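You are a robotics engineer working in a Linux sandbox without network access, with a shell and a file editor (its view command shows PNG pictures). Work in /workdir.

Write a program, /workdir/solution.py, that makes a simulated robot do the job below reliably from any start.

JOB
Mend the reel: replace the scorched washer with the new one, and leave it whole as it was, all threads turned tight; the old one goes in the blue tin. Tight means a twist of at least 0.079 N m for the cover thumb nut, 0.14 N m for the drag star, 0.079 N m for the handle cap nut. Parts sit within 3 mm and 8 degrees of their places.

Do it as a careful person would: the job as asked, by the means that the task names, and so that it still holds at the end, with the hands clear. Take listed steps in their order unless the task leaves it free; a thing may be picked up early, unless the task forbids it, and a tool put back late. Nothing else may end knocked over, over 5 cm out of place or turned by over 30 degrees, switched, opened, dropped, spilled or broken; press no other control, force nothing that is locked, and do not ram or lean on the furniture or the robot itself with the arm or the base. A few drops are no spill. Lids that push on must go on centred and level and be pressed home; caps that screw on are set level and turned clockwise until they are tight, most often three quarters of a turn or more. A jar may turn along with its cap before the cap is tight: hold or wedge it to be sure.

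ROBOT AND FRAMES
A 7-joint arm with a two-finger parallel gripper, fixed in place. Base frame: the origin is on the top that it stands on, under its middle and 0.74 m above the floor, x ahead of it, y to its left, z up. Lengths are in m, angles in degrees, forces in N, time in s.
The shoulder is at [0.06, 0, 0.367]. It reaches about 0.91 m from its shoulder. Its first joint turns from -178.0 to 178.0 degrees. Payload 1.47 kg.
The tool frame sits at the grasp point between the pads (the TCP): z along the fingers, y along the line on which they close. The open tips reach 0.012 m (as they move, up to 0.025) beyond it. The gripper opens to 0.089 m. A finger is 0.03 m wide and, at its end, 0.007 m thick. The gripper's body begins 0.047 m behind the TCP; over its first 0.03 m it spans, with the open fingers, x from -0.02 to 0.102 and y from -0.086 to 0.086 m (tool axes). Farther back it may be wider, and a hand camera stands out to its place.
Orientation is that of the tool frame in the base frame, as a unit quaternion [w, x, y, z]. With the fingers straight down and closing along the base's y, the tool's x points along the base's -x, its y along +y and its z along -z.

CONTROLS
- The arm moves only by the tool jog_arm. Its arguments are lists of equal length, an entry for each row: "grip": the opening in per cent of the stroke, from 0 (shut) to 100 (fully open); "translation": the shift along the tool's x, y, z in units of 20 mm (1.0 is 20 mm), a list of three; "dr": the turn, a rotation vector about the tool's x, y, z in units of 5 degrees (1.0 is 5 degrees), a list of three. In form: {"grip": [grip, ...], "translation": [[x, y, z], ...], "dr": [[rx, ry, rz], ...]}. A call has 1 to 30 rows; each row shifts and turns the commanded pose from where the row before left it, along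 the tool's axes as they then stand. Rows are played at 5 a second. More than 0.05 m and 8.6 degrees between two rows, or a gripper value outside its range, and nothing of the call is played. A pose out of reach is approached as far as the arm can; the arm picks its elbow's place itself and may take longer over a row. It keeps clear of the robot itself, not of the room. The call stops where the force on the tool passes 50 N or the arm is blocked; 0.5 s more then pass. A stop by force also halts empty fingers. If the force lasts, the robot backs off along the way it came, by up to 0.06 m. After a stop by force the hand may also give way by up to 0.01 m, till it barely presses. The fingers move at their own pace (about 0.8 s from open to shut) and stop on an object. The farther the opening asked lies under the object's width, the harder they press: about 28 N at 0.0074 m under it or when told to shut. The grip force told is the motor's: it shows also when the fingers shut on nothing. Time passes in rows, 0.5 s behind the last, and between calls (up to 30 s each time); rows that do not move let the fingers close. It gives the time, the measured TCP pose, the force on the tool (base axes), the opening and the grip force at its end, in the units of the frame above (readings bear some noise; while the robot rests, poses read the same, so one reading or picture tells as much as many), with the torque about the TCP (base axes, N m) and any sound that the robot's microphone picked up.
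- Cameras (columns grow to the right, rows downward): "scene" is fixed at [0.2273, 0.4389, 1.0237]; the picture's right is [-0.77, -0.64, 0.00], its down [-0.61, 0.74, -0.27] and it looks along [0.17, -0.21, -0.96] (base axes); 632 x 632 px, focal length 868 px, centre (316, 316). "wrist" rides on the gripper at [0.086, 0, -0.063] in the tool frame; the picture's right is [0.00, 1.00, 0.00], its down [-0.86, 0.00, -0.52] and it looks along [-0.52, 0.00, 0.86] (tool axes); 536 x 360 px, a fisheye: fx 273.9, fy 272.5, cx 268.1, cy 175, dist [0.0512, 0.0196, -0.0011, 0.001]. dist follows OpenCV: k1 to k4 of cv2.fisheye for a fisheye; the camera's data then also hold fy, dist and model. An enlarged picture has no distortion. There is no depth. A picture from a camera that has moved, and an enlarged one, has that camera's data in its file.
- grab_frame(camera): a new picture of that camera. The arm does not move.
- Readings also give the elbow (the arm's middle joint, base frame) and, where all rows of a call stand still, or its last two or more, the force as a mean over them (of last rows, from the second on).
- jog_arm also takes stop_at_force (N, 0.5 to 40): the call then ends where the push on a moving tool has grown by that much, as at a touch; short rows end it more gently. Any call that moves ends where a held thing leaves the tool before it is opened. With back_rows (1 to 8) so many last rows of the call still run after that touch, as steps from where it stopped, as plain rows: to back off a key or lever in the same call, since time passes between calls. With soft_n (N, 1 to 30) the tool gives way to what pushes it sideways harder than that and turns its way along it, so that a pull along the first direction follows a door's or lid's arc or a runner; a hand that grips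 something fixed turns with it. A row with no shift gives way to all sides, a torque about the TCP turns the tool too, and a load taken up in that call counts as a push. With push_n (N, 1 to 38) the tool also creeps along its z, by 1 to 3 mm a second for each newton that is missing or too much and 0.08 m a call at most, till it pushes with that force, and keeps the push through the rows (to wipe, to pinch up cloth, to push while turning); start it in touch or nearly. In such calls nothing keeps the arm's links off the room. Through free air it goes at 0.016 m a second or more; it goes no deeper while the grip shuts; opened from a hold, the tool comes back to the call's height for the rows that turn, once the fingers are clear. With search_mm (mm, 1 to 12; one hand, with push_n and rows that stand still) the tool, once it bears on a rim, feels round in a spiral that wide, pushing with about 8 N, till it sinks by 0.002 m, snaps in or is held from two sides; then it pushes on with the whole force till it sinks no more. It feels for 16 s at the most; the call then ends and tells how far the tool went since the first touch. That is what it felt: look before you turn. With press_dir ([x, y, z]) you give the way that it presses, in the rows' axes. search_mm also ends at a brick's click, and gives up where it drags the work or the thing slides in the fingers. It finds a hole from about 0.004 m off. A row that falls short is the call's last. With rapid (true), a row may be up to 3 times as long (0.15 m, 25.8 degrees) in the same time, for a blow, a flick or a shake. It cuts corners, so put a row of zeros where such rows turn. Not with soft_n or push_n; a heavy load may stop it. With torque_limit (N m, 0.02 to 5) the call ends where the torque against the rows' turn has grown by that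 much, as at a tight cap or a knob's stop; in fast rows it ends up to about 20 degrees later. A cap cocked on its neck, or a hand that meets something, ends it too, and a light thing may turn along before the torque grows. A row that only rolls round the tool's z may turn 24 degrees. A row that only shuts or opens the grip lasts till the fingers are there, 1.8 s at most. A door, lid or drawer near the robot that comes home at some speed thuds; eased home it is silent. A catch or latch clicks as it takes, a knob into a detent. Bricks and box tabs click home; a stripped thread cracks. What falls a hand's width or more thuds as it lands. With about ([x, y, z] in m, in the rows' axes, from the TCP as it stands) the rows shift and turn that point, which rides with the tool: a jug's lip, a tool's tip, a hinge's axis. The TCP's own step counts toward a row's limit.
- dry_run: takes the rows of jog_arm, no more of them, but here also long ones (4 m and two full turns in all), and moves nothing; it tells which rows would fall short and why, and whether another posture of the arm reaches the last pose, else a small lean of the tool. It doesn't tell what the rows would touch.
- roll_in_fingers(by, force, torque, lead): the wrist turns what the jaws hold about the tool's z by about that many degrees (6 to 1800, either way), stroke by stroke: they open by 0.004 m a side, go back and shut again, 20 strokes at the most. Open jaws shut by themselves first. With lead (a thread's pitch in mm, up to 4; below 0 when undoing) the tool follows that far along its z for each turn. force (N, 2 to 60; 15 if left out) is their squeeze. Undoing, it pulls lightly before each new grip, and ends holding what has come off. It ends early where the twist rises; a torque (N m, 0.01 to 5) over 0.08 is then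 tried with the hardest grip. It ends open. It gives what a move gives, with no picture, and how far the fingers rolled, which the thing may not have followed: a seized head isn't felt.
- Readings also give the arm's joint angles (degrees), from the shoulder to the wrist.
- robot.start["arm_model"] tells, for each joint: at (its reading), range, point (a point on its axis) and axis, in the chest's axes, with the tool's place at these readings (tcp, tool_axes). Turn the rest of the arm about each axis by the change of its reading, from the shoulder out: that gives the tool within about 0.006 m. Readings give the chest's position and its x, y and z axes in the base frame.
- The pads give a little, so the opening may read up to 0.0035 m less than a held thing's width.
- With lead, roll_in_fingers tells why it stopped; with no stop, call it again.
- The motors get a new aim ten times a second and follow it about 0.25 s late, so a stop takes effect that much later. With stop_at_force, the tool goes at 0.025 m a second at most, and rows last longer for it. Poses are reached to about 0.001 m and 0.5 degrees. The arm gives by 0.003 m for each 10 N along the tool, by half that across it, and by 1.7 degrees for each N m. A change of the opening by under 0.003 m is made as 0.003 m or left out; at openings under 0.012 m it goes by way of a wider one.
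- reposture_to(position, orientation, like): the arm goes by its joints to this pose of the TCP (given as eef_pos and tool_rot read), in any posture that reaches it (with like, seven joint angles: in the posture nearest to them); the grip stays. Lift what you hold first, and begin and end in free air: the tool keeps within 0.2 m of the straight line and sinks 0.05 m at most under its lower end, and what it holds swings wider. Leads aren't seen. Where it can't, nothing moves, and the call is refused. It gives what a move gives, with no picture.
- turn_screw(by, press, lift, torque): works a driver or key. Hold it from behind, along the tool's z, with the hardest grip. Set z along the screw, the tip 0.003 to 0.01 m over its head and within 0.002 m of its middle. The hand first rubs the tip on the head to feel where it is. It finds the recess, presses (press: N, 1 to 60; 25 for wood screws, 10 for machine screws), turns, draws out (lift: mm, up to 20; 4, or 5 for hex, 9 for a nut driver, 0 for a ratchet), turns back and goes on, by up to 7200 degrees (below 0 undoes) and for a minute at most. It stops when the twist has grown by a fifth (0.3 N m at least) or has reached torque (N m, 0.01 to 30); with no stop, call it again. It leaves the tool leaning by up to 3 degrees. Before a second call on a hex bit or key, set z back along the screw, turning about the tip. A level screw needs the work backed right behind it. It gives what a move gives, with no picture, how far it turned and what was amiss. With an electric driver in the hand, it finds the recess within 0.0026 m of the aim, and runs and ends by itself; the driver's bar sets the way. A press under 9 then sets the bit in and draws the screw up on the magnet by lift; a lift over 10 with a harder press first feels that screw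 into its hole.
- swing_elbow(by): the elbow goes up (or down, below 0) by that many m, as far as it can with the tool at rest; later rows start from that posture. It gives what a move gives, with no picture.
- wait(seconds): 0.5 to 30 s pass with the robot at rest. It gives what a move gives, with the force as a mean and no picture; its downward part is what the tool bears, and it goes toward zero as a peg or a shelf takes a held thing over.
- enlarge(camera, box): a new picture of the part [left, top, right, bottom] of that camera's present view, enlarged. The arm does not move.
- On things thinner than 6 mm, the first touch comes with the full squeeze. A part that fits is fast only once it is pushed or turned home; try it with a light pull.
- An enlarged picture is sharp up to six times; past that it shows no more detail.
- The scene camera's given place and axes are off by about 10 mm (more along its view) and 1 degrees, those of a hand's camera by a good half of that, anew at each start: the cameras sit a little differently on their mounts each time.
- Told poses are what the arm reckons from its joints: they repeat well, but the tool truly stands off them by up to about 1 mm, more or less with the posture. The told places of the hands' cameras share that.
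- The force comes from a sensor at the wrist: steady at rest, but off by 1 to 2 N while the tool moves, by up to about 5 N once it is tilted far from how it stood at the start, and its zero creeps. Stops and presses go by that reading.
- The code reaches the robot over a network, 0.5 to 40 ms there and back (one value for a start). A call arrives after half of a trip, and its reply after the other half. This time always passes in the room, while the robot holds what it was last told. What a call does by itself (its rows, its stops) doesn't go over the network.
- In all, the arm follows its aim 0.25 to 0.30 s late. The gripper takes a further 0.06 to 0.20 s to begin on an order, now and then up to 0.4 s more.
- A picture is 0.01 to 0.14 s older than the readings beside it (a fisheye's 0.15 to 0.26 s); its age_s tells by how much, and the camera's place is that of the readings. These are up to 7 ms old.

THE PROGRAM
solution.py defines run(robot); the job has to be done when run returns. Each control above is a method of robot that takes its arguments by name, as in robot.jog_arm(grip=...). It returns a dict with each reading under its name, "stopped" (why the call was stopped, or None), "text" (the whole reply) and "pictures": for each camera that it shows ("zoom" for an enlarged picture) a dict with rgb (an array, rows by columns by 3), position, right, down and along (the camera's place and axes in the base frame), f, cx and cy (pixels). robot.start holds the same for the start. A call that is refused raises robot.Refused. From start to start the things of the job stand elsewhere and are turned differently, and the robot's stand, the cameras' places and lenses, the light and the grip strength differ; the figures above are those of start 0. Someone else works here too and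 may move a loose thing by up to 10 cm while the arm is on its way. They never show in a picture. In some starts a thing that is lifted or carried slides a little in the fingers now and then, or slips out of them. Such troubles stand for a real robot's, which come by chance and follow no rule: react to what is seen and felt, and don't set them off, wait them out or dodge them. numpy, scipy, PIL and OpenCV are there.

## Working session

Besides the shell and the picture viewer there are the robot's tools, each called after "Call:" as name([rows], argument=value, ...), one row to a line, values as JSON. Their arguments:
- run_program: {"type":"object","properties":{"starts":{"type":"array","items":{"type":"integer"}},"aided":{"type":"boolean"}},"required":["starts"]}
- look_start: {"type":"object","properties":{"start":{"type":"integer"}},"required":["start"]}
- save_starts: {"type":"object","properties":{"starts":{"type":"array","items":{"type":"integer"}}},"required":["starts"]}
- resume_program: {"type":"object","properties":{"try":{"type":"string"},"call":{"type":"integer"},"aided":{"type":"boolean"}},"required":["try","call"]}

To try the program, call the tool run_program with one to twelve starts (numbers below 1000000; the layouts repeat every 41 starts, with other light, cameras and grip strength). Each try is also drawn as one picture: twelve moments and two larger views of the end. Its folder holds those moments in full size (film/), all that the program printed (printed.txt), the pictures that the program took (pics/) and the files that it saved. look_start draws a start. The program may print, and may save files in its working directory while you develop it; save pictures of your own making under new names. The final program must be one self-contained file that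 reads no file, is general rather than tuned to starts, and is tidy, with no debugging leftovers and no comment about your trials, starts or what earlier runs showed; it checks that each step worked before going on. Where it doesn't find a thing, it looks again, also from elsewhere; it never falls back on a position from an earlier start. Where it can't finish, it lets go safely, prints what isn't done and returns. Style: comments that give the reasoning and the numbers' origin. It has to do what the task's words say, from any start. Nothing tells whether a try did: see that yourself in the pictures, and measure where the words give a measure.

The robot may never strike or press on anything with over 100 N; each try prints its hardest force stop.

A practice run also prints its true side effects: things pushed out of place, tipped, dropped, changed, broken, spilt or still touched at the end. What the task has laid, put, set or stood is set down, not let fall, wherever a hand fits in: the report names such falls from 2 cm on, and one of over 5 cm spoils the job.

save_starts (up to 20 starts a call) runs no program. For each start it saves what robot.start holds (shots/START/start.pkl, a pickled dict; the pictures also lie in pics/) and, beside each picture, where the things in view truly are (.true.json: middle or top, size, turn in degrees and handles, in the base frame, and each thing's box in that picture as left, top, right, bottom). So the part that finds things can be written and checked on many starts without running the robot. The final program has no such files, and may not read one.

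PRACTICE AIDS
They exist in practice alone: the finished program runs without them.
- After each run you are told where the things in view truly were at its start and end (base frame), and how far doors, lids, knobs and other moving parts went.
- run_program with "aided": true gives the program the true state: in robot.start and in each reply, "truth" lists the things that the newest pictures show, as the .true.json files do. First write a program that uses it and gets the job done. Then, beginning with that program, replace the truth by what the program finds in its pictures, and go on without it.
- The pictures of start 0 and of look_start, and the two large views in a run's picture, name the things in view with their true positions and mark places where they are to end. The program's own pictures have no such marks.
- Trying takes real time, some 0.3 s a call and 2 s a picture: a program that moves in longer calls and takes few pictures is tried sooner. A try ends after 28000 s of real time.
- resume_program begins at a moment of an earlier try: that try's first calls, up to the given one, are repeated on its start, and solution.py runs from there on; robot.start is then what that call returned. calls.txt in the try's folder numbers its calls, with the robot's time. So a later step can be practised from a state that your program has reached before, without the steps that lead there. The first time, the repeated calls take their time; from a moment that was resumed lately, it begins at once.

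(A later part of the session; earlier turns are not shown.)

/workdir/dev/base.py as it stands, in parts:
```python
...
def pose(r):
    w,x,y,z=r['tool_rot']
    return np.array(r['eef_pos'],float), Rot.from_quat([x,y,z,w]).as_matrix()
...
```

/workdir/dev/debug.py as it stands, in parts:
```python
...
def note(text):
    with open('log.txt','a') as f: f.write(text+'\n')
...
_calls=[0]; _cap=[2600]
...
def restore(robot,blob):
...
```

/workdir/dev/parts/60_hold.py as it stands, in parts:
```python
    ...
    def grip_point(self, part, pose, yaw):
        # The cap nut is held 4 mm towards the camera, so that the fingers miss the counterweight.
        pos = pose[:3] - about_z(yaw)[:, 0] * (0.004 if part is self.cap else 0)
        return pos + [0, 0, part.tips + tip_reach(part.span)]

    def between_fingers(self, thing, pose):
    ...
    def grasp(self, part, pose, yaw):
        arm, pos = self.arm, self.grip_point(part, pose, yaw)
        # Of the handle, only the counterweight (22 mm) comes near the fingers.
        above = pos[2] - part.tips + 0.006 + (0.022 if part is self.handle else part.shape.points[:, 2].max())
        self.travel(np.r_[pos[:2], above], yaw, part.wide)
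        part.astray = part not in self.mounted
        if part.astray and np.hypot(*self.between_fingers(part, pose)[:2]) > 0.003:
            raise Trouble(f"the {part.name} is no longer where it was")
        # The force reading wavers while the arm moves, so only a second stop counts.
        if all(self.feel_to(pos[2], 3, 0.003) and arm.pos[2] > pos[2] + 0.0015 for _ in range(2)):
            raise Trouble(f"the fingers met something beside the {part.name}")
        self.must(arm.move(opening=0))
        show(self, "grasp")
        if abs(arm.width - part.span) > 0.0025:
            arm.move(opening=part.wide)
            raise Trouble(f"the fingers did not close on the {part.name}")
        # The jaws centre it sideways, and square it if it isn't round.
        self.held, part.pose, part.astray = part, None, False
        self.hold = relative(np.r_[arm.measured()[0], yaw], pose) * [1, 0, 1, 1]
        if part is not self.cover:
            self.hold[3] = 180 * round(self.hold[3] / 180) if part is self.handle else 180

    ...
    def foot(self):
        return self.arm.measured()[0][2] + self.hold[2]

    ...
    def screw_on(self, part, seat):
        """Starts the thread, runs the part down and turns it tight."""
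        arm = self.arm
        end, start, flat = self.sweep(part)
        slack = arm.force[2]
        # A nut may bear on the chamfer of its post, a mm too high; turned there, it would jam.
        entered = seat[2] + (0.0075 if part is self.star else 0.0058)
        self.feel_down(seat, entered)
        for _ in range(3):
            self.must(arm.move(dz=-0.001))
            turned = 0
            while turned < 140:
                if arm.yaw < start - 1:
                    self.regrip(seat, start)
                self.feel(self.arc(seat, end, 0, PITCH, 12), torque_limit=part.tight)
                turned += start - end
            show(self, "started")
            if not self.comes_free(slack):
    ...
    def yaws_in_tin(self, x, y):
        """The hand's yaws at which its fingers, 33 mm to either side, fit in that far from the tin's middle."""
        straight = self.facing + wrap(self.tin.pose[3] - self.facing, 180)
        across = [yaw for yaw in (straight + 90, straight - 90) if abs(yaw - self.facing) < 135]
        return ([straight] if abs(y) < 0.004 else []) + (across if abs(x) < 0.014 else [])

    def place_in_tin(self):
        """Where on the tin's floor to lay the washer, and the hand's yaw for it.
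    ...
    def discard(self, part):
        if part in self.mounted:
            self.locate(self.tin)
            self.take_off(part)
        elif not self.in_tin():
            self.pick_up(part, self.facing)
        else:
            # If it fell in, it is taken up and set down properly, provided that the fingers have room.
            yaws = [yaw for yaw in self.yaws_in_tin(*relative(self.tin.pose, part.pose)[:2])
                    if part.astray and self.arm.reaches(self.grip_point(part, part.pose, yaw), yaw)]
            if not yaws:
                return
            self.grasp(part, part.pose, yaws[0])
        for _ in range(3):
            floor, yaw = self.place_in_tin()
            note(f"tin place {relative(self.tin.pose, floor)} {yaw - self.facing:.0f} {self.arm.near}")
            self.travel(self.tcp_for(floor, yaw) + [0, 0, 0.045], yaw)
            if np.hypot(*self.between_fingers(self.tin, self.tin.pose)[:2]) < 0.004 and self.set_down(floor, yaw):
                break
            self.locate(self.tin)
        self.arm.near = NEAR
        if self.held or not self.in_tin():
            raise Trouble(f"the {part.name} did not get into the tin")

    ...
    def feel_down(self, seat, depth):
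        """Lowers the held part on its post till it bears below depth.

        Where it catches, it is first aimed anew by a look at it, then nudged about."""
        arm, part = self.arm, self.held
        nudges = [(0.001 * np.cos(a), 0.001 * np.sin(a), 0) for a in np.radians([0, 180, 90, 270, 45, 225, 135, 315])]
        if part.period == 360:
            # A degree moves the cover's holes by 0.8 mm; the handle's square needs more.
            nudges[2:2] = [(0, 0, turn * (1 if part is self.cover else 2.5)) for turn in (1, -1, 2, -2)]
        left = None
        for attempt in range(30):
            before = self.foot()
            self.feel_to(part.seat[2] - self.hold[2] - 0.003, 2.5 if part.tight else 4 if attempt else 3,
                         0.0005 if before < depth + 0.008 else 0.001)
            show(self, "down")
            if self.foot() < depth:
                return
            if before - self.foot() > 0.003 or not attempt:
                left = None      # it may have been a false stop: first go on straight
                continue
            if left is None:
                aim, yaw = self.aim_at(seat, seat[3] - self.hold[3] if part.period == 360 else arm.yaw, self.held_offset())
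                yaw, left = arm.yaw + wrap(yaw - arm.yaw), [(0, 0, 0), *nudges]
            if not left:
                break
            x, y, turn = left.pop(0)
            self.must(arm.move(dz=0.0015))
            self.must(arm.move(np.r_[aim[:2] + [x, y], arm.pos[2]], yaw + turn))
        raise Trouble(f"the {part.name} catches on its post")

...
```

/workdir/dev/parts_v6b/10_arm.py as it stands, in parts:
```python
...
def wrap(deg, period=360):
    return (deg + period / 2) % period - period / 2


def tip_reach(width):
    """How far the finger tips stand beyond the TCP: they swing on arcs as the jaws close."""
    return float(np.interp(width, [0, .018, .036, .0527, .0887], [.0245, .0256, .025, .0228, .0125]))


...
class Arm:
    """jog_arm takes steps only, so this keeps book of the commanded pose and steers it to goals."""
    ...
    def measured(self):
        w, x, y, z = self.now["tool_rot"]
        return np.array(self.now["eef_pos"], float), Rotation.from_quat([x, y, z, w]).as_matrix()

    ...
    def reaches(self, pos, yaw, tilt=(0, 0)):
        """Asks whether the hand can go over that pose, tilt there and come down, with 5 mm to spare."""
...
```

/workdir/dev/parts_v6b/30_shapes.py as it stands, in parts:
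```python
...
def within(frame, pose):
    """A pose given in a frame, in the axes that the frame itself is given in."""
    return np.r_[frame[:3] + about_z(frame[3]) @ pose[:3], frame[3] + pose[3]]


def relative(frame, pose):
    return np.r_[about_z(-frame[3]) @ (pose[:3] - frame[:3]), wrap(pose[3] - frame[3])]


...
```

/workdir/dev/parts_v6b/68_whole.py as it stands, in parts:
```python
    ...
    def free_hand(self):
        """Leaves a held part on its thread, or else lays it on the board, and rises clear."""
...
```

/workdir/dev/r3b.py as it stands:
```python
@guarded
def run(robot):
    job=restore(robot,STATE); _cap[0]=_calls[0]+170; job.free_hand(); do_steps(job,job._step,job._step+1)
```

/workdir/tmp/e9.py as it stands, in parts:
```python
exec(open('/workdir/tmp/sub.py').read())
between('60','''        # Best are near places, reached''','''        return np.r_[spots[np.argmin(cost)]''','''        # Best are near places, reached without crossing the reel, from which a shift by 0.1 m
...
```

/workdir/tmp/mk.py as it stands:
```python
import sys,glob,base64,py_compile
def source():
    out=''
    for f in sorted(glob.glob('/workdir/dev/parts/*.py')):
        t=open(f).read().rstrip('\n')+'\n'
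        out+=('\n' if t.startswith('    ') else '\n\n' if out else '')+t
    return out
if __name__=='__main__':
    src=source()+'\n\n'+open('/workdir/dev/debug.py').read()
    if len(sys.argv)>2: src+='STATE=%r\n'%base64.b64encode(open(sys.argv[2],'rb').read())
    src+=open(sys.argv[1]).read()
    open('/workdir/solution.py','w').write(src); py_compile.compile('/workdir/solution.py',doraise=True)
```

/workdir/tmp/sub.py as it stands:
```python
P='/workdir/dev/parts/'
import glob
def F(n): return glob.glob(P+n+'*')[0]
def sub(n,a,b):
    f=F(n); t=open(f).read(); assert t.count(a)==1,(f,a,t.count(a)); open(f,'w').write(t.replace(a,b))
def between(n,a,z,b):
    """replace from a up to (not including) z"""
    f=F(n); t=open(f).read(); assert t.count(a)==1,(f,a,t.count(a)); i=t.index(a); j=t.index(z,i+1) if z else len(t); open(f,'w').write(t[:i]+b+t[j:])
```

```bash
cd /workdir; sed -n 205,232p runs/043_start20/log.txt | cut -c1-170; tail -20 runs/043_start20/printed.txt | cut -c1-300; sed -n 270,305p runs/043_start20/log.txt | cut -c1-150
```

```text
  grasp c=344 t=709 p=(163.6,-123.0) tip=30.6 e=(0.0,-0.1,-0.4) yaw=0.1 w=36.0 F=(-0.0,-2.6,0.0) Tz=-0.02 
  between 0.77 0.66 [ 0.717 -0.632  0.     0.    -0.173] | 0.87 [-0.187 -0.785 -0.94 ]
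FALL new washer k=13
  !! DROP new washer at [0.029 0.003 0.156 2.76 ] c=347 t=714 p=(27.7,0.1) tip=158.6 e=(0.0,0.5,0.4) yaw=0.2 w=47.9 F=(0.1,-0.4,-0.5) Tz=-0.02 
[saved drop347 at call 347]
  !! TROUBLE the new washer slipped out of the fingers c=348 t=716 p=(27.8,0.1) tip=158.0 e=(0.2,0.5,0.3) yaw=0.2 w=44.1 F=(0.2,-0.4,-0.4) Tz=-0.02 
[saved c348 at call 348]
reel 0.70 0.74 [-0.43   0.13   0.     0.001]
  pinpoint 0.70 0.94 [0.28  0.001 0.    0.   ]
reel 0.76 0.74 [ 0.626 -0.316  0.     0.234]
  pinpoint 0.97 0.94 [0.044 0.519 0.    0.   ]
  on reel 0.86 0.73 [-0.228  0.138 -0.169  0.   ]
  !! TROUBLE the new washer fell back on its post c=359 t=726 p=(101.1,-2.7) tip=129.0 e=(-0.3,0.4,0.2) yaw=-0.0 w=44.1 F=(-0.2,-0.3,-0.3) Tz=-0.02 
[saved c359 at call 359]
reel 0.76 0.76 [-0.015  0.196  0.     0.004]
  pinpoint 0.97 0.95 [0.354 0.369 0.    0.   ]
  on reel 0.86 0.79 [-0.046  0.185 -0.66   0.   ]
[saved s11 at call 366]
== 11 put on the cover
reel 0.75 0.72 [-0.289  0.071  0.     0.045]
  pinpoint 0.72 0.94 [-0.073  0.009  0.     0.   ]
  pinpoint 0.93 0.88 [-0.086  0.093  0.     0.025]
  between 0.88 0.79 [ 0.034 -0.132  0.    -0.075 -0.246] | 0.82 [-0.166 -0.153 -0.284]
  grasp c=377 t=747 p=(152.7,-5.9) tip=42.2 e=(0.1,0.3,-0.7) yaw=-0.2 w=22.0 F=(0.1,-0.4,0.1) Tz=-0.01 
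  between 0.86 0.69 [ 0.094 -0.737  0.    -0.141 -0.062] | 0.81 [-0.076 -0.808 -0.419]
  over c=380 t=752 p=(-0.3,-0.6) foot=155.4 e=(-0.4,0.1,-0.6) yaw=0.5 w=22.0 F=(-0.3,-0.3,-1.3) Tz=-0.02 
  down c=383 t=768 p=(0.1,-0.8) foot=85.6 e=(-0.1,-0.1,0.0) yaw=0.5 w=22.0 F=(-0.7,-0.1,-1.5) Tz=-0.06 
reel 0.77 0.81 [-0.078  0.232  0.    -0.002]
the scorched washer slipped out of the fingers
the new washer slipped out of the fingers
the new washer fell back on its post
the cover thumb nut catches on its post
the sleeve slipped out of the fingers
the handle slipped out of the fingers
the handle fell back on its post
  do 4.00 False c=447 t=890 p=(-23.1,-36.7) foot=108.8 e=(-0.7,-1.3,0.8) yaw=-60.1 w=15.0 F=(-0.9,-3.4,-0.5) Tz=-0.04 
  do 4.50 False c=449 t=896 p=(-23.0,-36.5) foot=108.0 e=(-0.6,-1.0,0.5) yaw=-60.1 w=15.0 F=(-1.4,-3.2,-0.3) Tz=-0.02 
  do 5.00 False c=451 t=902 p=(-23.2,-36.7) foot=107.5 e=(-0.7,-1.3,0.5) yaw=-60.1 w=15.0 F=(-1.0,-3.7,-0.6) Tz=-0.01 
  do 5.50 False c=453 t=912 p=(-23.2,-36.2) foot=107.1 e=(-0.8,-0.8,0.6) yaw=-59.9 w=15.0 F=(-1.6,-2.5,-0.1) Tz=-0.02 
  do 6.00 False c=455 t=923 p=(-23.3,-36.6) foot=106.9 e=(-0.9,-1.2,0.9) yaw=-59.9 w=15.0 F=(-1.3,-2.6,-0.2) Tz=-0.03 
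  do 6.16 True c=457 t=930 p=(-22.8,-36.7) foot=106.9 e=(0.0,0.0,0.0) yaw=64.1 w=15.0 F=(-0.1,-1.4,0.1) Tz=-0.1 
  do 6.16 True c=459 t=933 p=(-22.8,-36.6) foot=107.3 e=(0.0,0.0,0.0) yaw=97.0 w=15.0 F=(0.3,-0.5,-0.2) Tz=-0.1 
reel 0.77 0.66 [ 0.003  0.824  0.    -1.37 ]
  pinpoint 0.73 0.79 [-0.071  0.331  0.     0.   ]
  on reel 0.64 0.63 [-0.116 -1.182 -0.368  0.   ]
[saved s13 at call 467]
== 13 put on the cover thumb nut
reel 0.79 0.67 [ 0.322 -0.357  0.    -0.05 ]
  pinpoint 0.74 0.90 [-0.834 -0.274  0.     0.   ]
  pinpoint 0.71 0.93 [ 0.18  -0.288  0.     0.   ]
  between 0.63 0.95 [ 1.261 -0.344  0.     0.    -0.382] | 0.93 [-0.301 -0.305 -1.795]
  grasp c=478 t=964 p=(60.0,-95.4) tip=20.4 e=(-0.0,0.7,-0.1) yaw=120.3 w=15.0 F=(0.6,0.1,-0.5) Tz=-0.03 
  between 0.57 0.79 [ 0.946  0.271  0.     0.    -0.698] | 0.95 [-1.166  0.434 -1.903]
  over c=481 t=969 p=(-24.4,36.8) foot=118.0 e=(-0.8,-0.1,-0.1) yaw=120.3 w=15.0 F=(0.6,-0.2,-0.4) Tz=-0.03 
  down c=482 t=972 p=(-24.1,36.8) foot=114.8 e=(-0.5,-0.1,-0.0) yaw=120.3 w=15.0 F=(0.8,-0.2,-0.3) Tz=-0.02 
  down c=483 t=973 p=(-24.2,36.8) foot=114.8 e=(-0.6,-0.2,-0.0) yaw=120.3 w=15.0 F=(0.5,-0.4,0.0) Tz=-0.03 
  between 0.56 0.81 [ 0.847  0.209  0.     0.    -0.158] | 0.91 [-0.737  0.363 -1.512]
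  down c=487 t=976 p=(-24.2,37.3) foot=115.1 e=(-0.8,0.3,-0.0) yaw=120.3 w=15.0 F=(0.5,-0.1,0.1) Tz=-0.02 
  down c=490 t=980 p=(-25.0,36.1) foot=114.7 e=(-0.8,-0.2,-0.0) yaw=120.3 w=15.0 F=(0.4,-0.3,-0.4) Tz=-0.03 
  down c=493 t=983 p=(-23.9,37.7) foot=115.2 e=(-1.1,0.2,-0.0) yaw=120.3 w=15.0 F=(0.1,-0.1,0.4) Tz=-0.02 
  down c=496 t=987 p=(-23.2,36.5) foot=114.3 e=(-0.5,0.4,-0.0) yaw=120.3 w=15.0 F=(0.3,-0.6,-0.1) Tz=-0.02 
  down c=499 t=990 p=(-24.5,37.4) foot=115.2 e=(-0.3,-0.2,-0.0) yaw=120.3 w=15.0 F=(0.4,-0.1,0.3) Tz=-0.02 
  down c=502 t=993 p=(-23.9,36.0) foot=114.2 e=(-0.4,0.2,-0.0) yaw=120.3 w=15.0 F=(0.6,0.1,-0.1) Tz=-0.03 
  down c=505 t=996 p=(-24.3,38.4) foot=115.1 e=(-0.9,0.5,-0.0) yaw=120.3 w=15.0 F=(0.4,-0.1,0.0) Tz=-0.03 
  down c=508 t=1000 p=(-23.2,37.2) foot=114.8 e=(-0.7,0.3,-0.0) yaw=120.3 w=15.0 F=(0.1,-0.4,0.1) Tz=-0.03 
  down c=511 t=1003 p=(-25.6,36.9) foot=115.2 e=(-1.1,0.0,-0.0) yaw=120.3 w=15.0 F=(0.5,-0.2,0.0) Tz=-0.02 
  !! TROUBLE the cover thumb nut catches on its post c=511 t=1003 p=(-25.6,36.9) foot=115.2 e=(-1.1,0.0,-0.0) yaw=120.3 w=15.0 F=(0.5,-0.2,0.0) Tz=-0.
[saved c511 at call 511]
  lifted False c=512 t=1004 p=(-25.4,36.9) foot=121.7 e=(-0.9,-0.1,-0.4) yaw=120.3 w=15.0 F=(0.3,-0.0,-0.5) Tz=-0.03 
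place cover thumb nut [  0.058  -0.1     0.018 121.686]
  set True 0.4 c=515 t=1013 p=(53.8,-101.9) foot=18.4 e=(0.2,0.9,-0.0) yaw=120.3 w=15.0 F=(0.8,-0.1,0.2) Tz=-0.03 
```

```bash
cd /workdir; cat > tmp/e10.py <<'EOF'
exec(open('/workdir/tmp/sub.py').read())
sub('60','''        Where it catches, it is first aimed anew by a look at it, then nudged about."""''',
'''        Where it catches, it is first aimed anew by a look at it, then nudged about there, and
        then about the spot where it sank deepest."""''')
sub('60','''        left = None
        for attempt in range(30):''','''        left, stops = None, []
        for attempt in range(28):''')
sub('60','''            if before - self.foot() > 0.003 or not attempt:''','''            stops.append((self.foot(), *arm.pos[:2]))
            if before - self.foot() > 0.003 or not attempt:''')
sub('60','''            if not left:
                break
''','''            if not left:
                aim, left = np.array(min(stops)[1:]), list(nudges)
''')
EOF
python3 tmp/e10.py; grep -n "catches" -B14 runs/043_start18/log.txt | cut -c1-150 | head -40; ls runs/043_start20/state_c*
```

```text
416-  between 0.76 0.64 [-0.335 -0.126  0.    -0.089 -1.47 ] | 0.66 [-1.716 -0.142 -0.944]
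417-  over c=679 t=1378 p=(26.8,-0.6) foot=155.7 e=(0.0,-0.2,-0.3) yaw=119.9 w=49.9 F=(0.7,0.7,-0.6) Tz=-0.01 
418-  down c=680 t=1384 p=(26.5,-0.6) foot=132.0 e=(-0.3,-0.2,0.0) yaw=119.9 w=49.9 F=(1.7,0.8,-0.3) Tz=-0.02 
419-  down c=681 t=1385 p=(26.4,-0.7) foot=132.1 e=(-0.3,-0.2,0.0) yaw=120.4 w=49.9 F=(1.7,1.4,-0.3) Tz=-0.04 
420-  between 0.76 0.70 [ 1.195 -0.255  0.    -0.316 -0.419] | 0.66 [ 1.952 -0.165  0.896]
421-  down c=685 t=1389 p=(26.2,0.0) foot=132.3 e=(0.1,-0.9,0.0) yaw=120.4 w=49.9 F=(1.5,-0.1,-0.5) Tz=-0.02 
422-  down c=688 t=1392 p=(25.8,-0.2) foot=132.2 e=(0.5,-0.4,0.0) yaw=120.2 w=49.9 F=(1.9,0.3,-0.8) Tz=-0.02 
423-  down c=691 t=1396 p=(26.1,0.2) foot=132.2 e=(-0.8,-1.3,0.0) yaw=120.2 w=49.9 F=(1.0,-0.9,-0.4) Tz=-0.02 
424-  down c=694 t=1399 p=(26.4,-0.3) foot=132.3 e=(-0.3,-0.4,0.0) yaw=120.2 w=49.9 F=(1.0,0.5,-0.1) Tz=-0.03 
425-  down c=697 t=1402 p=(26.0,0.1) foot=132.1 e=(0.5,-1.6,0.0) yaw=120.3 w=49.9 F=(2.6,-1.7,0.0) Tz=-0.02 
426-  down c=700 t=1405 p=(25.8,-0.2) foot=132.2 e=(-0.3,-0.1,0.0) yaw=120.4 w=49.9 F=(1.1,0.5,0.0) Tz=-0.02 
427-  down c=703 t=1408 p=(25.9,0.2) foot=132.3 e=(-0.2,-1.8,0.0) yaw=120.4 w=49.9 F=(2.3,-1.7,0.3) Tz=-0.03 
428-  down c=706 t=1412 p=(26.5,0.2) foot=132.1 e=(-0.7,-0.8,0.0) yaw=120.2 w=49.9 F=(-0.1,-0.1,0.3) Tz=-0.03 
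429-  down c=709 t=1415 p=(25.8,0.1) foot=132.5 e=(0.7,-0.8,0.0) yaw=120.2 w=49.9 F=(1.6,0.0,-0.5) Tz=-0.03 
430:  !! TROUBLE the drag star catches on its post c=709 t=1415 p=(25.8,0.1) foot=132.5 e=(0.7,-0.8,0.0) yaw=120.2 w=49.9 F=(1.6,0.0,-0.5) Tz=-0.03 
runs/043_start20/state_c1020.pkl
runs/043_start20/state_c1031.pkl
runs/043_start20/state_c327.pkl
runs/043_start20/state_c348.pkl
runs/043_start20/state_c359.pkl
runs/043_start20/state_c511.pkl
runs/043_start20/state_c604.pkl
```

```bash
cd /workdir; python3 tmp/mk.py dev/r3b.py runs/043_start20/state_c327.pkl; sed -n 325,329p runs/043_start20/calls.txt | cut -c1-150
```

```text
325 683.6 s dry_run
326 687.4 s jog_arm
327 688.3 s jog_arm
328 690.1 s jog_arm
329 691.3 s jog_arm
```

Call:
resume_program(try="043_start20", call=327)

```text
start 20: the program ran to its end; ended at 833 s after 143 calls; force stops 0; side effects: rl tin is still touched; rl disc worn was dropped, not set down; picture: runs/044_start20/film.png
truly, at the start (base frame, m): new washer middle [0.269, -0.283, 0.033], turned 135.0 degrees; reel side cover middle [0.308, -0.484, 0.103], turned 135.0 degrees; drag sleeve middle [0.289, -0.465, 0.112], turned 135.0 degrees; reel handle middle [0.277, -0.453, 0.159], turned 135.0 degrees; cover thumb nut middle [0.349, -0.474, 0.112], turned 135.0 degrees; cover thumb nut middle [0.298, -0.525, 0.112], turned 135.0 degrees; drag star middle [0.289, -0.465, 0.129], turned 135.0 degrees; handle cap nut middle [0.289, -0.465, 0.151], turned 135.0 degrees; tin top [0.177, -0.191, 0.022], turned 135.0 degrees; blue tin middle [0.177, -0.191, 0.029], turned 135.0 degrees
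truly, at the end (base frame, m): main gear middle [0.287, -0.466, 0.089], turned 138.0 degrees; new washer middle [0.269, -0.283, 0.033], turned 135.0 degrees; reel side cover middle [0.197, -0.377, 0.037], turned 138.0 degrees; drag sleeve middle [0.134, -0.423, 0.03], turned 138.0 degrees; reel handle middle [0.366, -0.334, 0.039], turned 135.0 degrees; cover thumb nut middle [0.456, -0.466, 0.025], turned 150.0 degrees; cover thumb nut middle [0.329, -0.373, 0.025], turned 150.0 degrees; drag star middle [0.426, -0.412, 0.023], turned -45.0 degrees; handle cap nut middle [0.333, -0.334, 0.025], turned 135.0 degrees; scorched washer middle [0.174, -0.192, 0.025], turned 134.0 degrees; tin top [0.176, -0.193, 0.022], turned 135.0 degrees; blue tin middle [0.176, -0.193, 0.029], turned 135.0 degrees; reel project board middle [0.336, -0.456, 0.018], turned 135.0 degrees; trolling reel frame middle [0.305, -0.486, 0.086], turned 138.0 degrees; blue fishing t-shirt middle [-0.222, -0.28, 0.035], its own corners (two of the hem, then the upper outer ends) [[-0.168, -0.34, 0.002], [-0.235, -0.3, 0.001], [-0.164, -0.199, 0.001], [-0.231, -0.375, 0.003]], the middle of its top edge [-0.25, -0.178, 0.002], 17% lying open
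the fingers met something beside the scorched washer
the fingers met something beside the scorched washer
the fingers met something beside the scorched washer
the fingers met something beside the scorched washer
the fingers met something beside the scorched washer
the fingers met something beside the scorched washer
the fingers met something beside the scorched washer
the fingers met something beside the scorched washer
the fingers met something beside the scorched washer
the fingers met something beside the scorched washer
FAILED Hopeless('that was the tenth try')
```

```bash
cd /workdir; head -20 runs/044_start20/log.txt | cut -c1-200; ls runs/044_start20/pics | head -8; grep -h "set \(True\|False\)" -A0 runs/041_start70/log.txt | sed -n 8,9p | cut -c1-170;  grep -h "== 9" -A14 runs/041_start70/log.txt | cut -c1-170
```

```text
== 9 put the scorched washer in the tin
  pinpoint 0.91 0.47 [ 0.19   0.017  0.    -0.04 ]
  pinpoint 0.94 0.81 [1.683 0.789 0.    0.   ]
  between 0.93 0.69 [ 0.404 -0.39   0.     0.    -0.386] | 0.95 [-0.856 -0.416 -1.044]
  !! TROUBLE the fingers met something beside the scorched washer c=341 t=700 p=(297.3,-125.1) tip=25.8 e=(0.8,0.8,0.0) yaw=-2.0 w=41.6 F=(0.4,-0.1,-0.1) Tz=-0.03 
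[saved c341 at call 341]
  pinpoint 0.94 0.45 [-0.955  0.139  0.     0.006]
seek tin 0.97 [ 0.3   -0.113  0.018  0.05 ]
  pinpoint 0.93 0.46 [-1.064  0.039  0.     0.063]
  pinpoint 0.93 0.76 [2.37  0.803 0.    0.   ]
  between 0.92 0.58 [ 0.224 -0.286  0.     0.    -0.419] | 0.94 [-1.248 -0.214 -1.258]
  !! TROUBLE the fingers met something beside the scorched washer c=358 t=718 p=(296.5,-125.3) tip=25.9 e=(0.3,0.5,0.0) yaw=-2.1 w=42.0 F=(0.1,-0.2,0.1) Tz=-0.02 
[saved c358 at call 358]
  pinpoint 0.91 0.48 [-0.473 -0.097  0.    -0.09 ]
  pinpoint 0.93 0.73 [2.711 1.145 0.    0.   ]
  between 0.93 0.72 [-0.035 -0.428  0.     0.    -0.368] | 0.95 [-1.237 -0.369 -1.019]
  !! TROUBLE the fingers met something beside the scorched washer c=371 t=731 p=(296.4,-124.7) tip=26.1 e=(0.4,0.9,0.0) yaw=-2.1 w=42.3 F=(0.1,-0.2,0.2) Tz=-0.02 
[saved c371 at call 371]
  pinpoint 0.90 0.45 [0.288 0.86  0.    0.007]
seek tin 0.96 [ 0.299 -0.112  0.018  0.024]
377_wrist.json
377_wrist.png
380_zoom.json
380_zoom.png
383_zoom.json
383_zoom.png
389_zoom.json
389_zoom.png
  set True -0.4 c=186 t=375 p=(-33.2,-135.9) foot=17.6 e=(-0.2,0.4,0.0) yaw=119.8 w=50.0 F=(-0.4,0.1,-0.1) Tz=0.01 
--
== 9 put the scorched washer in the tin
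  pinpoint 0.89 0.85 [-0.042  0.51   0.    -0.023]
reel 0.75 0.77 [ 0.048 -0.007  0.    -0.054]
  pinpoint 0.91 0.89 [ 0.256 -0.061  0.     0.   ]
  on reel 0.83 0.81 [-0.197 -0.31  -0.455  0.   ]
  grasp c=331 t=687 p=(26.1,-0.3) tip=94.8 e=(-0.7,0.0,0.2) yaw=-0.0 w=36.0 F=(-0.3,0.1,0.5) Tz=0.0 
  lifted False c=332 t=692 p=(26.6,-0.3) foot=160.6 e=(-0.2,0.1,0.6) yaw=0.1 w=36.0 F=(-0.4,0.3,-0.2) Tz=0.0 
tin place [0.    0.    0.004 0.   ] -4 0.275
  between 0.64 0.79 [ 0.097 -0.097  0.    -0.011  0.171] | 0.86 [ 0.086 -0.17  -0.318]
  set True 2.2 c=338 t=703 p=(283.7,-136.4) foot=24.2 e=(-0.4,-0.2,0.0) yaw=-4.2 w=36.0 F=(0.1,0.1,0.5) Tz=0.0 
  set True 2.1 c=339 t=704 p=(283.7,-136.4) foot=24.1 e=(-0.5,-0.3,0.0) yaw=-4.2 w=36.0 F=(0.2,-0.1,0.7) Tz=0.0 
  set True 2.0 c=340 t=705 p=(283.7,-136.4) foot=24.0 e=(-0.4,-0.2,-0.0) yaw=-4.2 w=36.0 F=(0.0,0.0,0.6) Tz=0.0 
  set True 2.0 c=341 t=706 p=(283.6,-136.3) foot=24.0 e=(-0.6,-0.2,0.0) yaw=-4.2 w=36.0 F=(0.1,-0.1,0.6) Tz=0.0 
  pinpoint 0.94 0.71 [-0.182 -0.101  0.     0.1  ]
  pinpoint 0.83 0.77 [-0.911  0.378  0.     0.   ]
```

```bash
cd /workdir; cat > tmp/e11.py <<'EOF'
exec(open('/workdir/tmp/sub.py').read())
sub('60','''        return pos + [0, 0, part.tips + tip_reach(part.span)]
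''','''        # Where the hand leans, one corner of a finger hangs lower than the rest.
        axes = self.arm.axes(pos, yaw, (0, 0))
        corner = np.abs(axes[2, :2]) @ [0.015, part.span / 2]
        return pos + [0, 0, max(part.tips, corner)] - axes[:, 2] * tip_reach(part.span)
''')
sub('60','''        self.hold = relative(np.r_[arm.measured()[0], yaw], pose) * [1, 0, 1, 1]
''','''        self.hold = np.r_[(pose[:3] - arm.measured()[0]) @ arm.axes(pos, yaw) * [1, 0, -1], wrap(pose[3] - yaw)]
''')
EOF
python3 tmp/e11.py; python3 tmp/mk.py dev/r3b.py runs/043_start20/state_c327.pkl
```

```text
(no output)
```

Call:
resume_program(try="043_start20", call=327)

```text
start 20: the program ran to its end; ended at 825 s after 143 calls; force stops 0; side effects: rl tin is still touched; rl disc worn was dropped, not set down; picture: runs/045_start20/film.png
truly, at the start (base frame, m): new washer middle [0.269, -0.283, 0.033], turned 135.0 degrees; reel side cover middle [0.308, -0.484, 0.103], turned 135.0 degrees; drag sleeve middle [0.289, -0.465, 0.112], turned 135.0 degrees; reel handle middle [0.277, -0.453, 0.159], turned 135.0 degrees; cover thumb nut middle [0.349, -0.474, 0.112], turned 135.0 degrees; cover thumb nut middle [0.298, -0.525, 0.112], turned 135.0 degrees; drag star middle [0.289, -0.465, 0.129], turned 135.0 degrees; handle cap nut middle [0.289, -0.465, 0.151], turned 135.0 degrees; tin top [0.177, -0.191, 0.022], turned 135.0 degrees; blue tin middle [0.177, -0.191, 0.029], turned 135.0 degrees
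truly, at the end (base frame, m): main gear middle [0.287, -0.466, 0.089], turned 138.0 degrees; new washer middle [0.269, -0.283, 0.033], turned 135.0 degrees; reel side cover middle [0.197, -0.377, 0.037], turned 138.0 degrees; drag sleeve middle [0.134, -0.423, 0.03], turned 138.0 degrees; reel handle middle [0.366, -0.334, 0.039], turned 135.0 degrees; cover thumb nut middle [0.456, -0.466, 0.025], turned 150.0 degrees; cover thumb nut middle [0.329, -0.373, 0.025], turned 150.0 degrees; drag star middle [0.426, -0.412, 0.023], turned -45.0 degrees; handle cap nut middle [0.333, -0.334, 0.025], turned 135.0 degrees; scorched washer middle [0.176, -0.192, 0.025], turned 134.0 degrees; tin top [0.178, -0.193, 0.022], turned 135.0 degrees; blue tin middle [0.178, -0.193, 0.029], turned 135.0 degrees; reel project board middle [0.336, -0.456, 0.018], turned 135.0 degrees; trolling reel frame middle [0.305, -0.486, 0.086], turned 138.0 degrees; blue fishing t-shirt middle [-0.222, -0.28, 0.035], its own corners (two of the hem, then the upper outer ends) [[-0.168, -0.34, 0.002], [-0.235, -0.3, 0.001], [-0.164, -0.199, 0.001], [-0.231, -0.375, 0.003]], the middle of its top edge [-0.25, -0.178, 0.002], 17% lying open
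the fingers met something beside the scorched washer
the fingers met something beside the scorched washer
the fingers met something beside the scorched washer
the fingers met something beside the scorched washer
the fingers met something beside the scorched washer
the fingers met something beside the scorched washer
the fingers met something beside the scorched washer
the fingers met something beside the scorched washer
the fingers met something beside the scorched washer
the fingers met something beside the scorched washer
FAILED Hopeless('that was the tenth try')
```

```bash
cd /workdir; grep TROUBLE runs/045_start20/log.txt | cut -c1-200 | head -4; grep -h -A3 "^tin place" runs/041_start*/log.txt | grep "set " | cut -c1-100; python3 - <<'EOF'
import sys; sys.path.insert(0,'/workdir/tmp')
import cv2,glob,numpy as np
fs=sorted(glob.glob('/workdir/runs/045_start20/pics/*'+'.png'))[1:4]
ims=[cv2.resize(cv2.imread(f),(420,420)) for f in fs]
f=sorted(glob.glob('/workdir/runs/045_start20/film/*'))
print(f)
cv2.imwrite('/workdir/tmp/a.png',np.hstack(ims))
EOF
```

```text
  !! TROUBLE the fingers met something beside the scorched washer c=341 t=699 p=(292.1,-123.7) tip=33.9 e=(0.5,0.8,0.0) yaw=-1.9 w=41.6 F=(-0.4,-0.4,0.3) Tz=0.0 
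  !! TROUBLE the fingers met something beside the scorched washer c=354 t=712 p=(291.7,-123.8) tip=33.9 e=(0.2,0.4,0.0) yaw=-1.7 w=42.0 F=(0.3,-0.3,0.2) Tz=-0.01 
  !! TROUBLE the fingers met something beside the scorched washer c=371 t=728 p=(291.7,-123.8) tip=34.1 e=(0.4,0.7,0.0) yaw=-1.9 w=42.3 F=(0.2,-0.1,0.3) Tz=-0.02 
  !! TROUBLE the fingers met something beside the scorched washer c=384 t=741 p=(291.8,-124.1) tip=33.8 e=(0.8,0.2,0.0) yaw=-2.1 w=42.0 F=(-0.2,-0.4,0.2) Tz=-0.01 
  set True 2.2 c=338 t=703 p=(283.7,-136.4) foot=24.2 e=(-0.4,-0.2,0.0) yaw=-4.2 w=36.0 F=(0.1,0.1,0
  set True 2.1 c=339 t=704 p=(283.7,-136.4) foot=24.1 e=(-0.5,-0.3,0.0) yaw=-4.2 w=36.0 F=(0.2,-0.1,
  set True 2.4 c=459 t=1030 p=(282.4,-141.9) foot=24.4 e=(0.3,0.0,0.0) yaw=-5.2 w=36.0 F=(-1.5,1.0,0
  set True 2.3 c=460 t=1031 p=(282.3,-142.0) foot=24.3 e=(0.1,-0.1,0.0) yaw=-5.2 w=36.0 F=(-1.0,0.9,
  set True 2.1 c=331 t=697 p=(294.3,-117.8) foot=24.1 e=(0.4,-0.1,-0.0) yaw=-0.5 w=36.0 F=(-0.6,-0.3
  set True 2.0 c=332 t=698 p=(294.3,-117.8) foot=24.0 e=(0.3,-0.2,-0.0) yaw=-0.5 w=36.0 F=(-0.3,-0.3
  set True 2.2 c=358 t=745 p=(292.8,-118.8) foot=24.2 e=(-0.3,-0.8,-0.0) yaw=-1.0 w=36.0 F=(-0.6,0.0
  set True 2.2 c=359 t=746 p=(293.0,-118.8) foot=24.2 e=(-0.3,-0.9,0.0) yaw=-1.0 w=36.0 F=(-0.2,-0.1
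  set True 2.8 c=482 t=940 p=(284.0,-140.6) foot=24.8 e=(0.2,0.2,0.0) yaw=-5.4 w=36.0 F=(0.1,-0.4,-0
  set True 2.6 c=483 t=941 p=(284.1,-140.7) foot=24.6 e=(0.3,0.3,0.0) yaw=-5.5 w=36.0 F=(0.2,-0.4,0.
  set True 4.9 c=328 t=675 p=(275.5,-146.2) foot=26.9 e=(-0.3,-0.2,0.0) yaw=-6.8 w=36.0 F=(0.1,-0.1,
  set True 4.8 c=329 t=676 p=(275.5,-146.2) foot=26.8 e=(-0.4,-0.2,0.0) yaw=-6.8 w=36.0 F=(-0.1,-0.2
  set True 4.0 c=327 t=684 p=(291.4,-118.4) foot=26.0 e=(-0.3,1.0,0.1) yaw=-0.7 w=35.8 F=(-0.4,0.1,-
  set True 3.9 c=328 t=685 p=(291.6,-118.4) foot=25.9 e=(-0.1,0.9,-0.0) yaw=-0.7 w=35.8 F=(-0.1,0.0,
  set True 5.8 c=325 t=680 p=(272.2,-159.4) foot=27.8 e=(0.5,0.3,0.0) yaw=-9.6 w=36.0 F=(0.3,0.5,-0.
  set True 5.8 c=326 t=681 p=(272.0,-159.4) foot=27.8 e=(0.4,0.4,0.0) yaw=-9.6 w=36.0 F=(-0.0,0.5,-0
  set True 1.9 c=324 t=692 p=(285.2,-133.1) foot=23.9 e=(-0.1,-0.0,0.0) yaw=-3.5 w=36.0 F=(-0.2,0.1,
  set True 2.7 c=329 t=701 p=(274.7,-157.2) foot=24.7 e=(0.1,0.2,0.0) yaw=-8.3 w=36.0 F=(-0.3,-0.3,0
  set True 2.5 c=330 t=702 p=(274.8,-157.2) foot=24.5 e=(0.4,0.2,0.0) yaw=-8.3 w=36.0 F=(-0.0,-0.3,0
  set True 2.9 c=344 t=729 p=(288.3,-128.6) foot=24.9 e=(0.6,-0.3,0.1) yaw=-2.8 w=36.0 F=(-0.1,0.0,0
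  set True 2.2 c=345 t=730 p=(287.5,-128.6) foot=24.2 e=(-0.3,-0.4,0.0) yaw=-2.8 w=36.0 F=(0.1,0.1,0
['/workdir/runs/045_start20/film/00_687s.png', '/workdir/runs/045_start20/film/01_687s.png', '/workdir/runs/045_start20/film/02_724s.png', '/workdir/runs/045_start20/film/03_724s.png', '/workdir/runs/045_start20/film/04_724s.png', '/workdir/runs/045_start20/film/05_762s.png', '/workdir/runs/045_start20/film/06_762s.png', '/workdir/runs/045_start20/film/07_804s.png', '/workdir/runs/045_start20/film/08_804s.png', '/workdir/runs/045_start20/film/09_804s.png', '/workdir/runs/045_start20/film/10_825s.png', '/workdir/runs/045_start20/film/11_825s.png']
```

View /workdir/tmp/a.png

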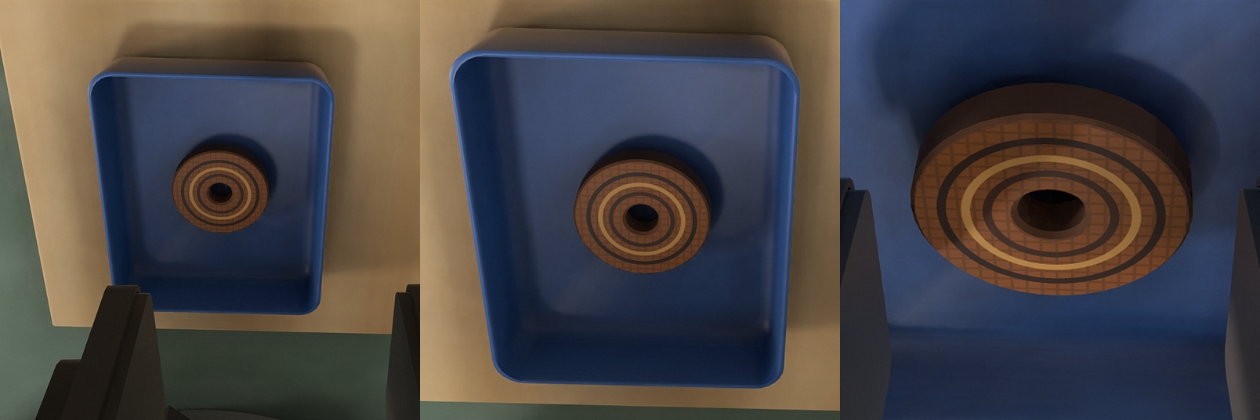

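```bash
cd /workdir; cat > dev/x2.py <<'EOF'
@guarded
def run(robot):
    job=restore(robot,STATE); _cap[0]=_calls[0]+30; job.free_hand()
    oc=Arm.call
    def call(self,name,**k):
        r=oc(self,name,**k)
        if name=='jog_arm': note(f"{len(k['grip'])} rows {np.sum(k['translation'],0)*20} {np.sum(k['dr'],0)*5} -> {r['eef_pos']} {r['ft_force']} {r['wrist_torque']} {r['joint angles']} {r['stopped']}")
        return r
    Arm.call=call
    try: job.discard(job.old)
    except Trouble as t: note(str(t))
EOF
python3 tmp/mk.py dev/x2.py runs/043_start20/state_c327.pkl
```

```text
(no output)
```

Call:
resume_program(try="043_start20", call=327)

```text
start 20: the program ran to its end; ended at 699 s after 14 calls; force stops 0; side effects: rl tin is still touched; rl disc worn was dropped, not set down; picture: runs/046_start20/film.png
truly, at the start (base frame, m): new washer middle [0.269, -0.283, 0.033], turned 135.0 degrees; reel side cover middle [0.308, -0.484, 0.103], turned 135.0 degrees; drag sleeve middle [0.289, -0.465, 0.112], turned 135.0 degrees; reel handle middle [0.277, -0.453, 0.159], turned 135.0 degrees; cover thumb nut middle [0.349, -0.474, 0.112], turned 135.0 degrees; cover thumb nut middle [0.298, -0.525, 0.112], turned 135.0 degrees; drag star middle [0.289, -0.465, 0.129], turned 135.0 degrees; handle cap nut middle [0.289, -0.465, 0.151], turned 135.0 degrees; tin top [0.177, -0.191, 0.022], turned 135.0 degrees; blue tin middle [0.177, -0.191, 0.029], turned 135.0 degrees
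truly, at the end (base frame, m): main gear middle [0.287, -0.466, 0.089], turned 138.0 degrees; new washer middle [0.269, -0.283, 0.033], turned 135.0 degrees; reel side cover middle [0.197, -0.377, 0.037], turned 138.0 degrees; drag sleeve middle [0.134, -0.423, 0.03], turned 138.0 degrees; reel handle middle [0.366, -0.334, 0.039], turned 135.0 degrees; cover thumb nut middle [0.456, -0.466, 0.025], turned 150.0 degrees; cover thumb nut middle [0.329, -0.373, 0.025], turned 150.0 degrees; drag star middle [0.426, -0.412, 0.023], turned -45.0 degrees; handle cap nut middle [0.333, -0.334, 0.025], turned 135.0 degrees; scorched washer middle [0.174, -0.19, 0.025], turned 134.0 degrees; tin top [0.177, -0.191, 0.022], turned 135.0 degrees; blue tin middle [0.177, -0.191, 0.029], turned 135.0 degrees; reel project board middle [0.336, -0.456, 0.018], turned 135.0 degrees; trolling reel frame middle [0.305, -0.486, 0.086], turned 138.0 degrees; blue fishing t-shirt middle [-0.222, -0.28, 0.035], its own corners (two of the hem, then the upper outer ends) [[-0.168, -0.34, 0.002], [-0.235, -0.3, 0.001], [-0.164, -0.199, 0.001], [-0.231, -0.375, 0.003]], the middle of its top edge [-0.25, -0.178, 0.002], 17% lying open
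```

```bash
cd /workdir; cut -c1-330 runs/046_start20/log.txt | tail -8
```

```text
1 rows [0. 0. 0.] [0. 0. 0.] -> [0.193, -0.2404, 0.1792] [0.1, 0.3, -0.3] [-0.02, 0.02, -0.03] [-69.3, -23.2, 9.7, 166.9, 6.6, 36.1, -23.1] None
1 rows [-2.3  6.8 14.6] [0. 0. 0.] -> [0.1877, -0.2439, 0.1652] [0.1, 0.2, -0.2] [-0.01, 0.03, -0.02] [-70.1, -19.8, 9.0, 167.4, 5.9, 32.2, -23.9] None
  pinpoint 0.93 0.81 [2.003 1.006 0.    0.   ]
6 rows [-30.3 -24.1 105.9] [  2.725 -10.2     2.35 ] -> [0.1766, -0.1973, 0.061] [0.1, -0.1, -0.5] [0.04, 0.02, -0.03] [-70.9, 7.5, 9.8, 167.0, -6.5, 16.3, -9.5] None
  between 0.92 0.69 [ 0.523 -0.391  0.     0.    -0.365] | 0.95 [-0.779 -0.47  -1.07 ]
4 rows [ 2.   0.5 10.8] [0. 0. 0.] -> [0.1769, -0.197, 0.058] [0.5, 0.5, 0.6] [-0.04, 0.1, -0.02] [-70.4, 8.4, 9.1, 166.9, -7.5, 15.4, -8.6] stopped in row 3: the force on the tool changed by as much as was asked; the commanded pose now lies on the row's line, as far along as the tool got
3 rows [1.4 0.3 7.5] [0. 0. 0.] -> [0.1769, -0.197, 0.0581] [0.4, 0.2, 0.8] [-0.01, 0.09, -0.01] [-70.4, 8.4, 9.2, 166.9, -7.4, 15.4, -8.7] stopped in row 2: the force on the tool changed by as much as was asked; the commanded pose now lies on the row's line, as far along as the tool got
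the fingers met something beside the scorched washer
```

```bash
cd /workdir; ls runs/046_start20 runs/046_start20/film; python3 -c "
import cv2
im=cv2.imread('/workdir/runs/046_start20/film.png'); print(im.shape); h=im.shape[0]; cv2.imwrite('/workdir/tmp/a.png',im[int(h*0.55):])"
```

```text
runs/046_start20:
calls.txt
film
film.png
log.txt
pics
printed.txt
solution.py

runs/046_start20/film:
00_687s.png
01_687s.png
02_687s.png
03_687s.png
04_687s.png
05_687s.png
06_699s.png
07_699s.png
08_699s.png
09_699s.png
10_699s.png
11_699s.png
(1000, 1280, 3)
```

View /workdir/tmp/a.png

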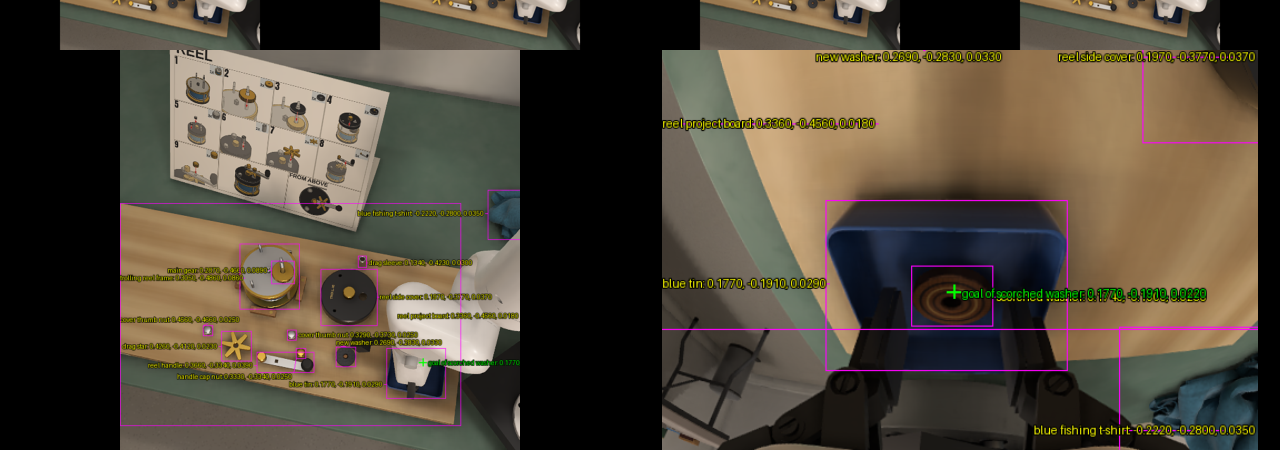

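```bash
cd /workdir; cat > tmp/e12.py <<'EOF'
exec(open('/workdir/tmp/sub.py').read())
sub('60','''"""The hand's yaws at which its fingers, 33 mm to either side, fit in that far from the tin's middle."""''',
'''"""The hand's yaws at which its fingers, 34 mm to either side, fit in that far from the tin's middle."""''')
sub('60','''([straight] if abs(y) < 0.004 else []) + (across if abs(x) < 0.014 else [])''','''([] if y else [straight]) + (across if abs(x) < 0.011 else [])''')
between('60','''            # If it fell in, it is taken''','''        for _ in range(3):
            floor, yaw = self.place_in_tin()''','''            # If it fell in, it is taken up and set down properly, provided that the fingers have room.
            # They pass it by 3 mm, so that much off the tin's middle line counts as on it.
            spot = relative(self.tin.pose, part.pose)
            spot[1] *= abs(spot[1]) > 0.003
            pose = within(self.tin.pose, spot)
            yaws = [yaw for yaw in self.yaws_in_tin(*spot[:2])
                    if part.astray and self.arm.reaches(self.grip_point(part, pose, yaw), yaw)]
            if not yaws:
                return
            self.grasp(part, pose, yaws[0])
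''')
EOF
python3 tmp/e12.py; python3 tmp/mk.py dev/r3b.py runs/043_start20/state_c327.pkl
```

```text
(no output)
```

Call:
resume_program(try="043_start20", call=327)

```text
start 20: the program ran to its end; ended at 740 s after 43 calls; force stops 0; side effects: rl disc worn was dropped, not set down; picture: runs/047_start20/film.png
truly, at the start (base frame, m): new washer middle [0.269, -0.283, 0.033], turned 135.0 degrees; reel side cover middle [0.308, -0.484, 0.103], turned 135.0 degrees; drag sleeve middle [0.289, -0.465, 0.112], turned 135.0 degrees; reel handle middle [0.277, -0.453, 0.159], turned 135.0 degrees; cover thumb nut middle [0.349, -0.474, 0.112], turned 135.0 degrees; cover thumb nut middle [0.298, -0.525, 0.112], turned 135.0 degrees; drag star middle [0.289, -0.465, 0.129], turned 135.0 degrees; handle cap nut middle [0.289, -0.465, 0.151], turned 135.0 degrees; tin top [0.177, -0.191, 0.022], turned 135.0 degrees; blue tin middle [0.177, -0.191, 0.029], turned 135.0 degrees
truly, at the end (base frame, m): main gear middle [0.287, -0.466, 0.089], turned 138.0 degrees; new washer middle [0.269, -0.283, 0.033], turned 135.0 degrees; reel side cover middle [0.197, -0.377, 0.037], turned 138.0 degrees; drag sleeve middle [0.134, -0.423, 0.03], turned 138.0 degrees; reel handle middle [0.366, -0.334, 0.039], turned 135.0 degrees; cover thumb nut middle [0.456, -0.466, 0.025], turned 150.0 degrees; cover thumb nut middle [0.329, -0.373, 0.025], turned 150.0 degrees; drag star middle [0.426, -0.412, 0.023], turned -45.0 degrees; handle cap nut middle [0.333, -0.334, 0.025], turned 135.0 degrees; scorched washer middle [0.17, -0.17, 0.025], turned 157.0 degrees; tin top [0.182, -0.197, 0.022], turned 135.0 degrees; blue tin middle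 [0.182, -0.197, 0.029], turned 135.0 degrees; trolling reel frame middle [0.305, -0.486, 0.086], turned 138.0 degrees; reel project board middle [0.336, -0.456, 0.018], turned 135.0 degrees
the fingers did not close on the scorched washer
the fingers did not close on the scorched washer
```

```bash
cd /workdir; cut -c1-200 runs/047_start20/log.txt | head -30
```

```text
== 9 put the scorched washer in the tin
  pinpoint 0.92 0.44 [-0.997 -0.076  0.     0.014]
seek tin 0.82 [ 0.3   -0.113  0.018  0.09 ]
  pinpoint 0.91 0.52 [ 0.038 -0.481  0.    -0.045]
  pinpoint 0.94 0.75 [1.798 1.37  0.    0.   ]
  between 0.92 0.65 [ 0.33  -1.624  0.     0.    -0.385] | 0.95 [-1.076 -1.587 -1.208]
  grasp c=345 t=704 p=(289.5,-124.3) tip=30.0 e=(-2.0,1.4,4.2) yaw=-1.9 w=0.0 F=(0.6,0.1,13.3) Tz=-0.02 
  !! TROUBLE the fingers did not close on the scorched washer c=346 t=705 p=(289.9,-124.7) tip=30.4 e=(-1.7,1.1,4.3) yaw=-1.9 w=42.0 F=(-0.2,-0.2,-1.0) Tz=-0.02 
[saved c346 at call 346]
  pinpoint 0.92 0.43 [-0.499  0.367  0.     0.361]
seek tin 0.96 [ 0.3   -0.114  0.018  0.045]
  pinpoint 0.92 0.49 [-0.578  0.839  0.    -0.184]
  pinpoint 0.92 0.73 [  2.389 -13.652   0.      0.   ]
  between 0.81 0.58 [1.365 1.052 0.    0.    0.08 ] | 0.80 [ 0.546  1.068 -1.08 ]
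  grasp c=362 t=725 p=(289.7,-137.7) tip=27.9 e=(-0.9,1.1,1.0) yaw=87.4 w=0.0 F=(-0.8,0.0,2.0) Tz=-0.01 
  !! TROUBLE the fingers did not close on the scorched washer c=363 t=726 p=(290.9,-138.5) tip=27.1 e=(0.3,0.3,-0.1) yaw=87.5 w=42.3 F=(-0.1,-0.4,-0.2) Tz=-0.02 
[saved c363 at call 363]
  pinpoint 0.93 0.50 [-7.187 -0.632  0.    -0.23 ]
  pinpoint 0.93 0.88 [26.963 -9.541  0.     0.   ]
[saved s10 at call 369]
DONE
```

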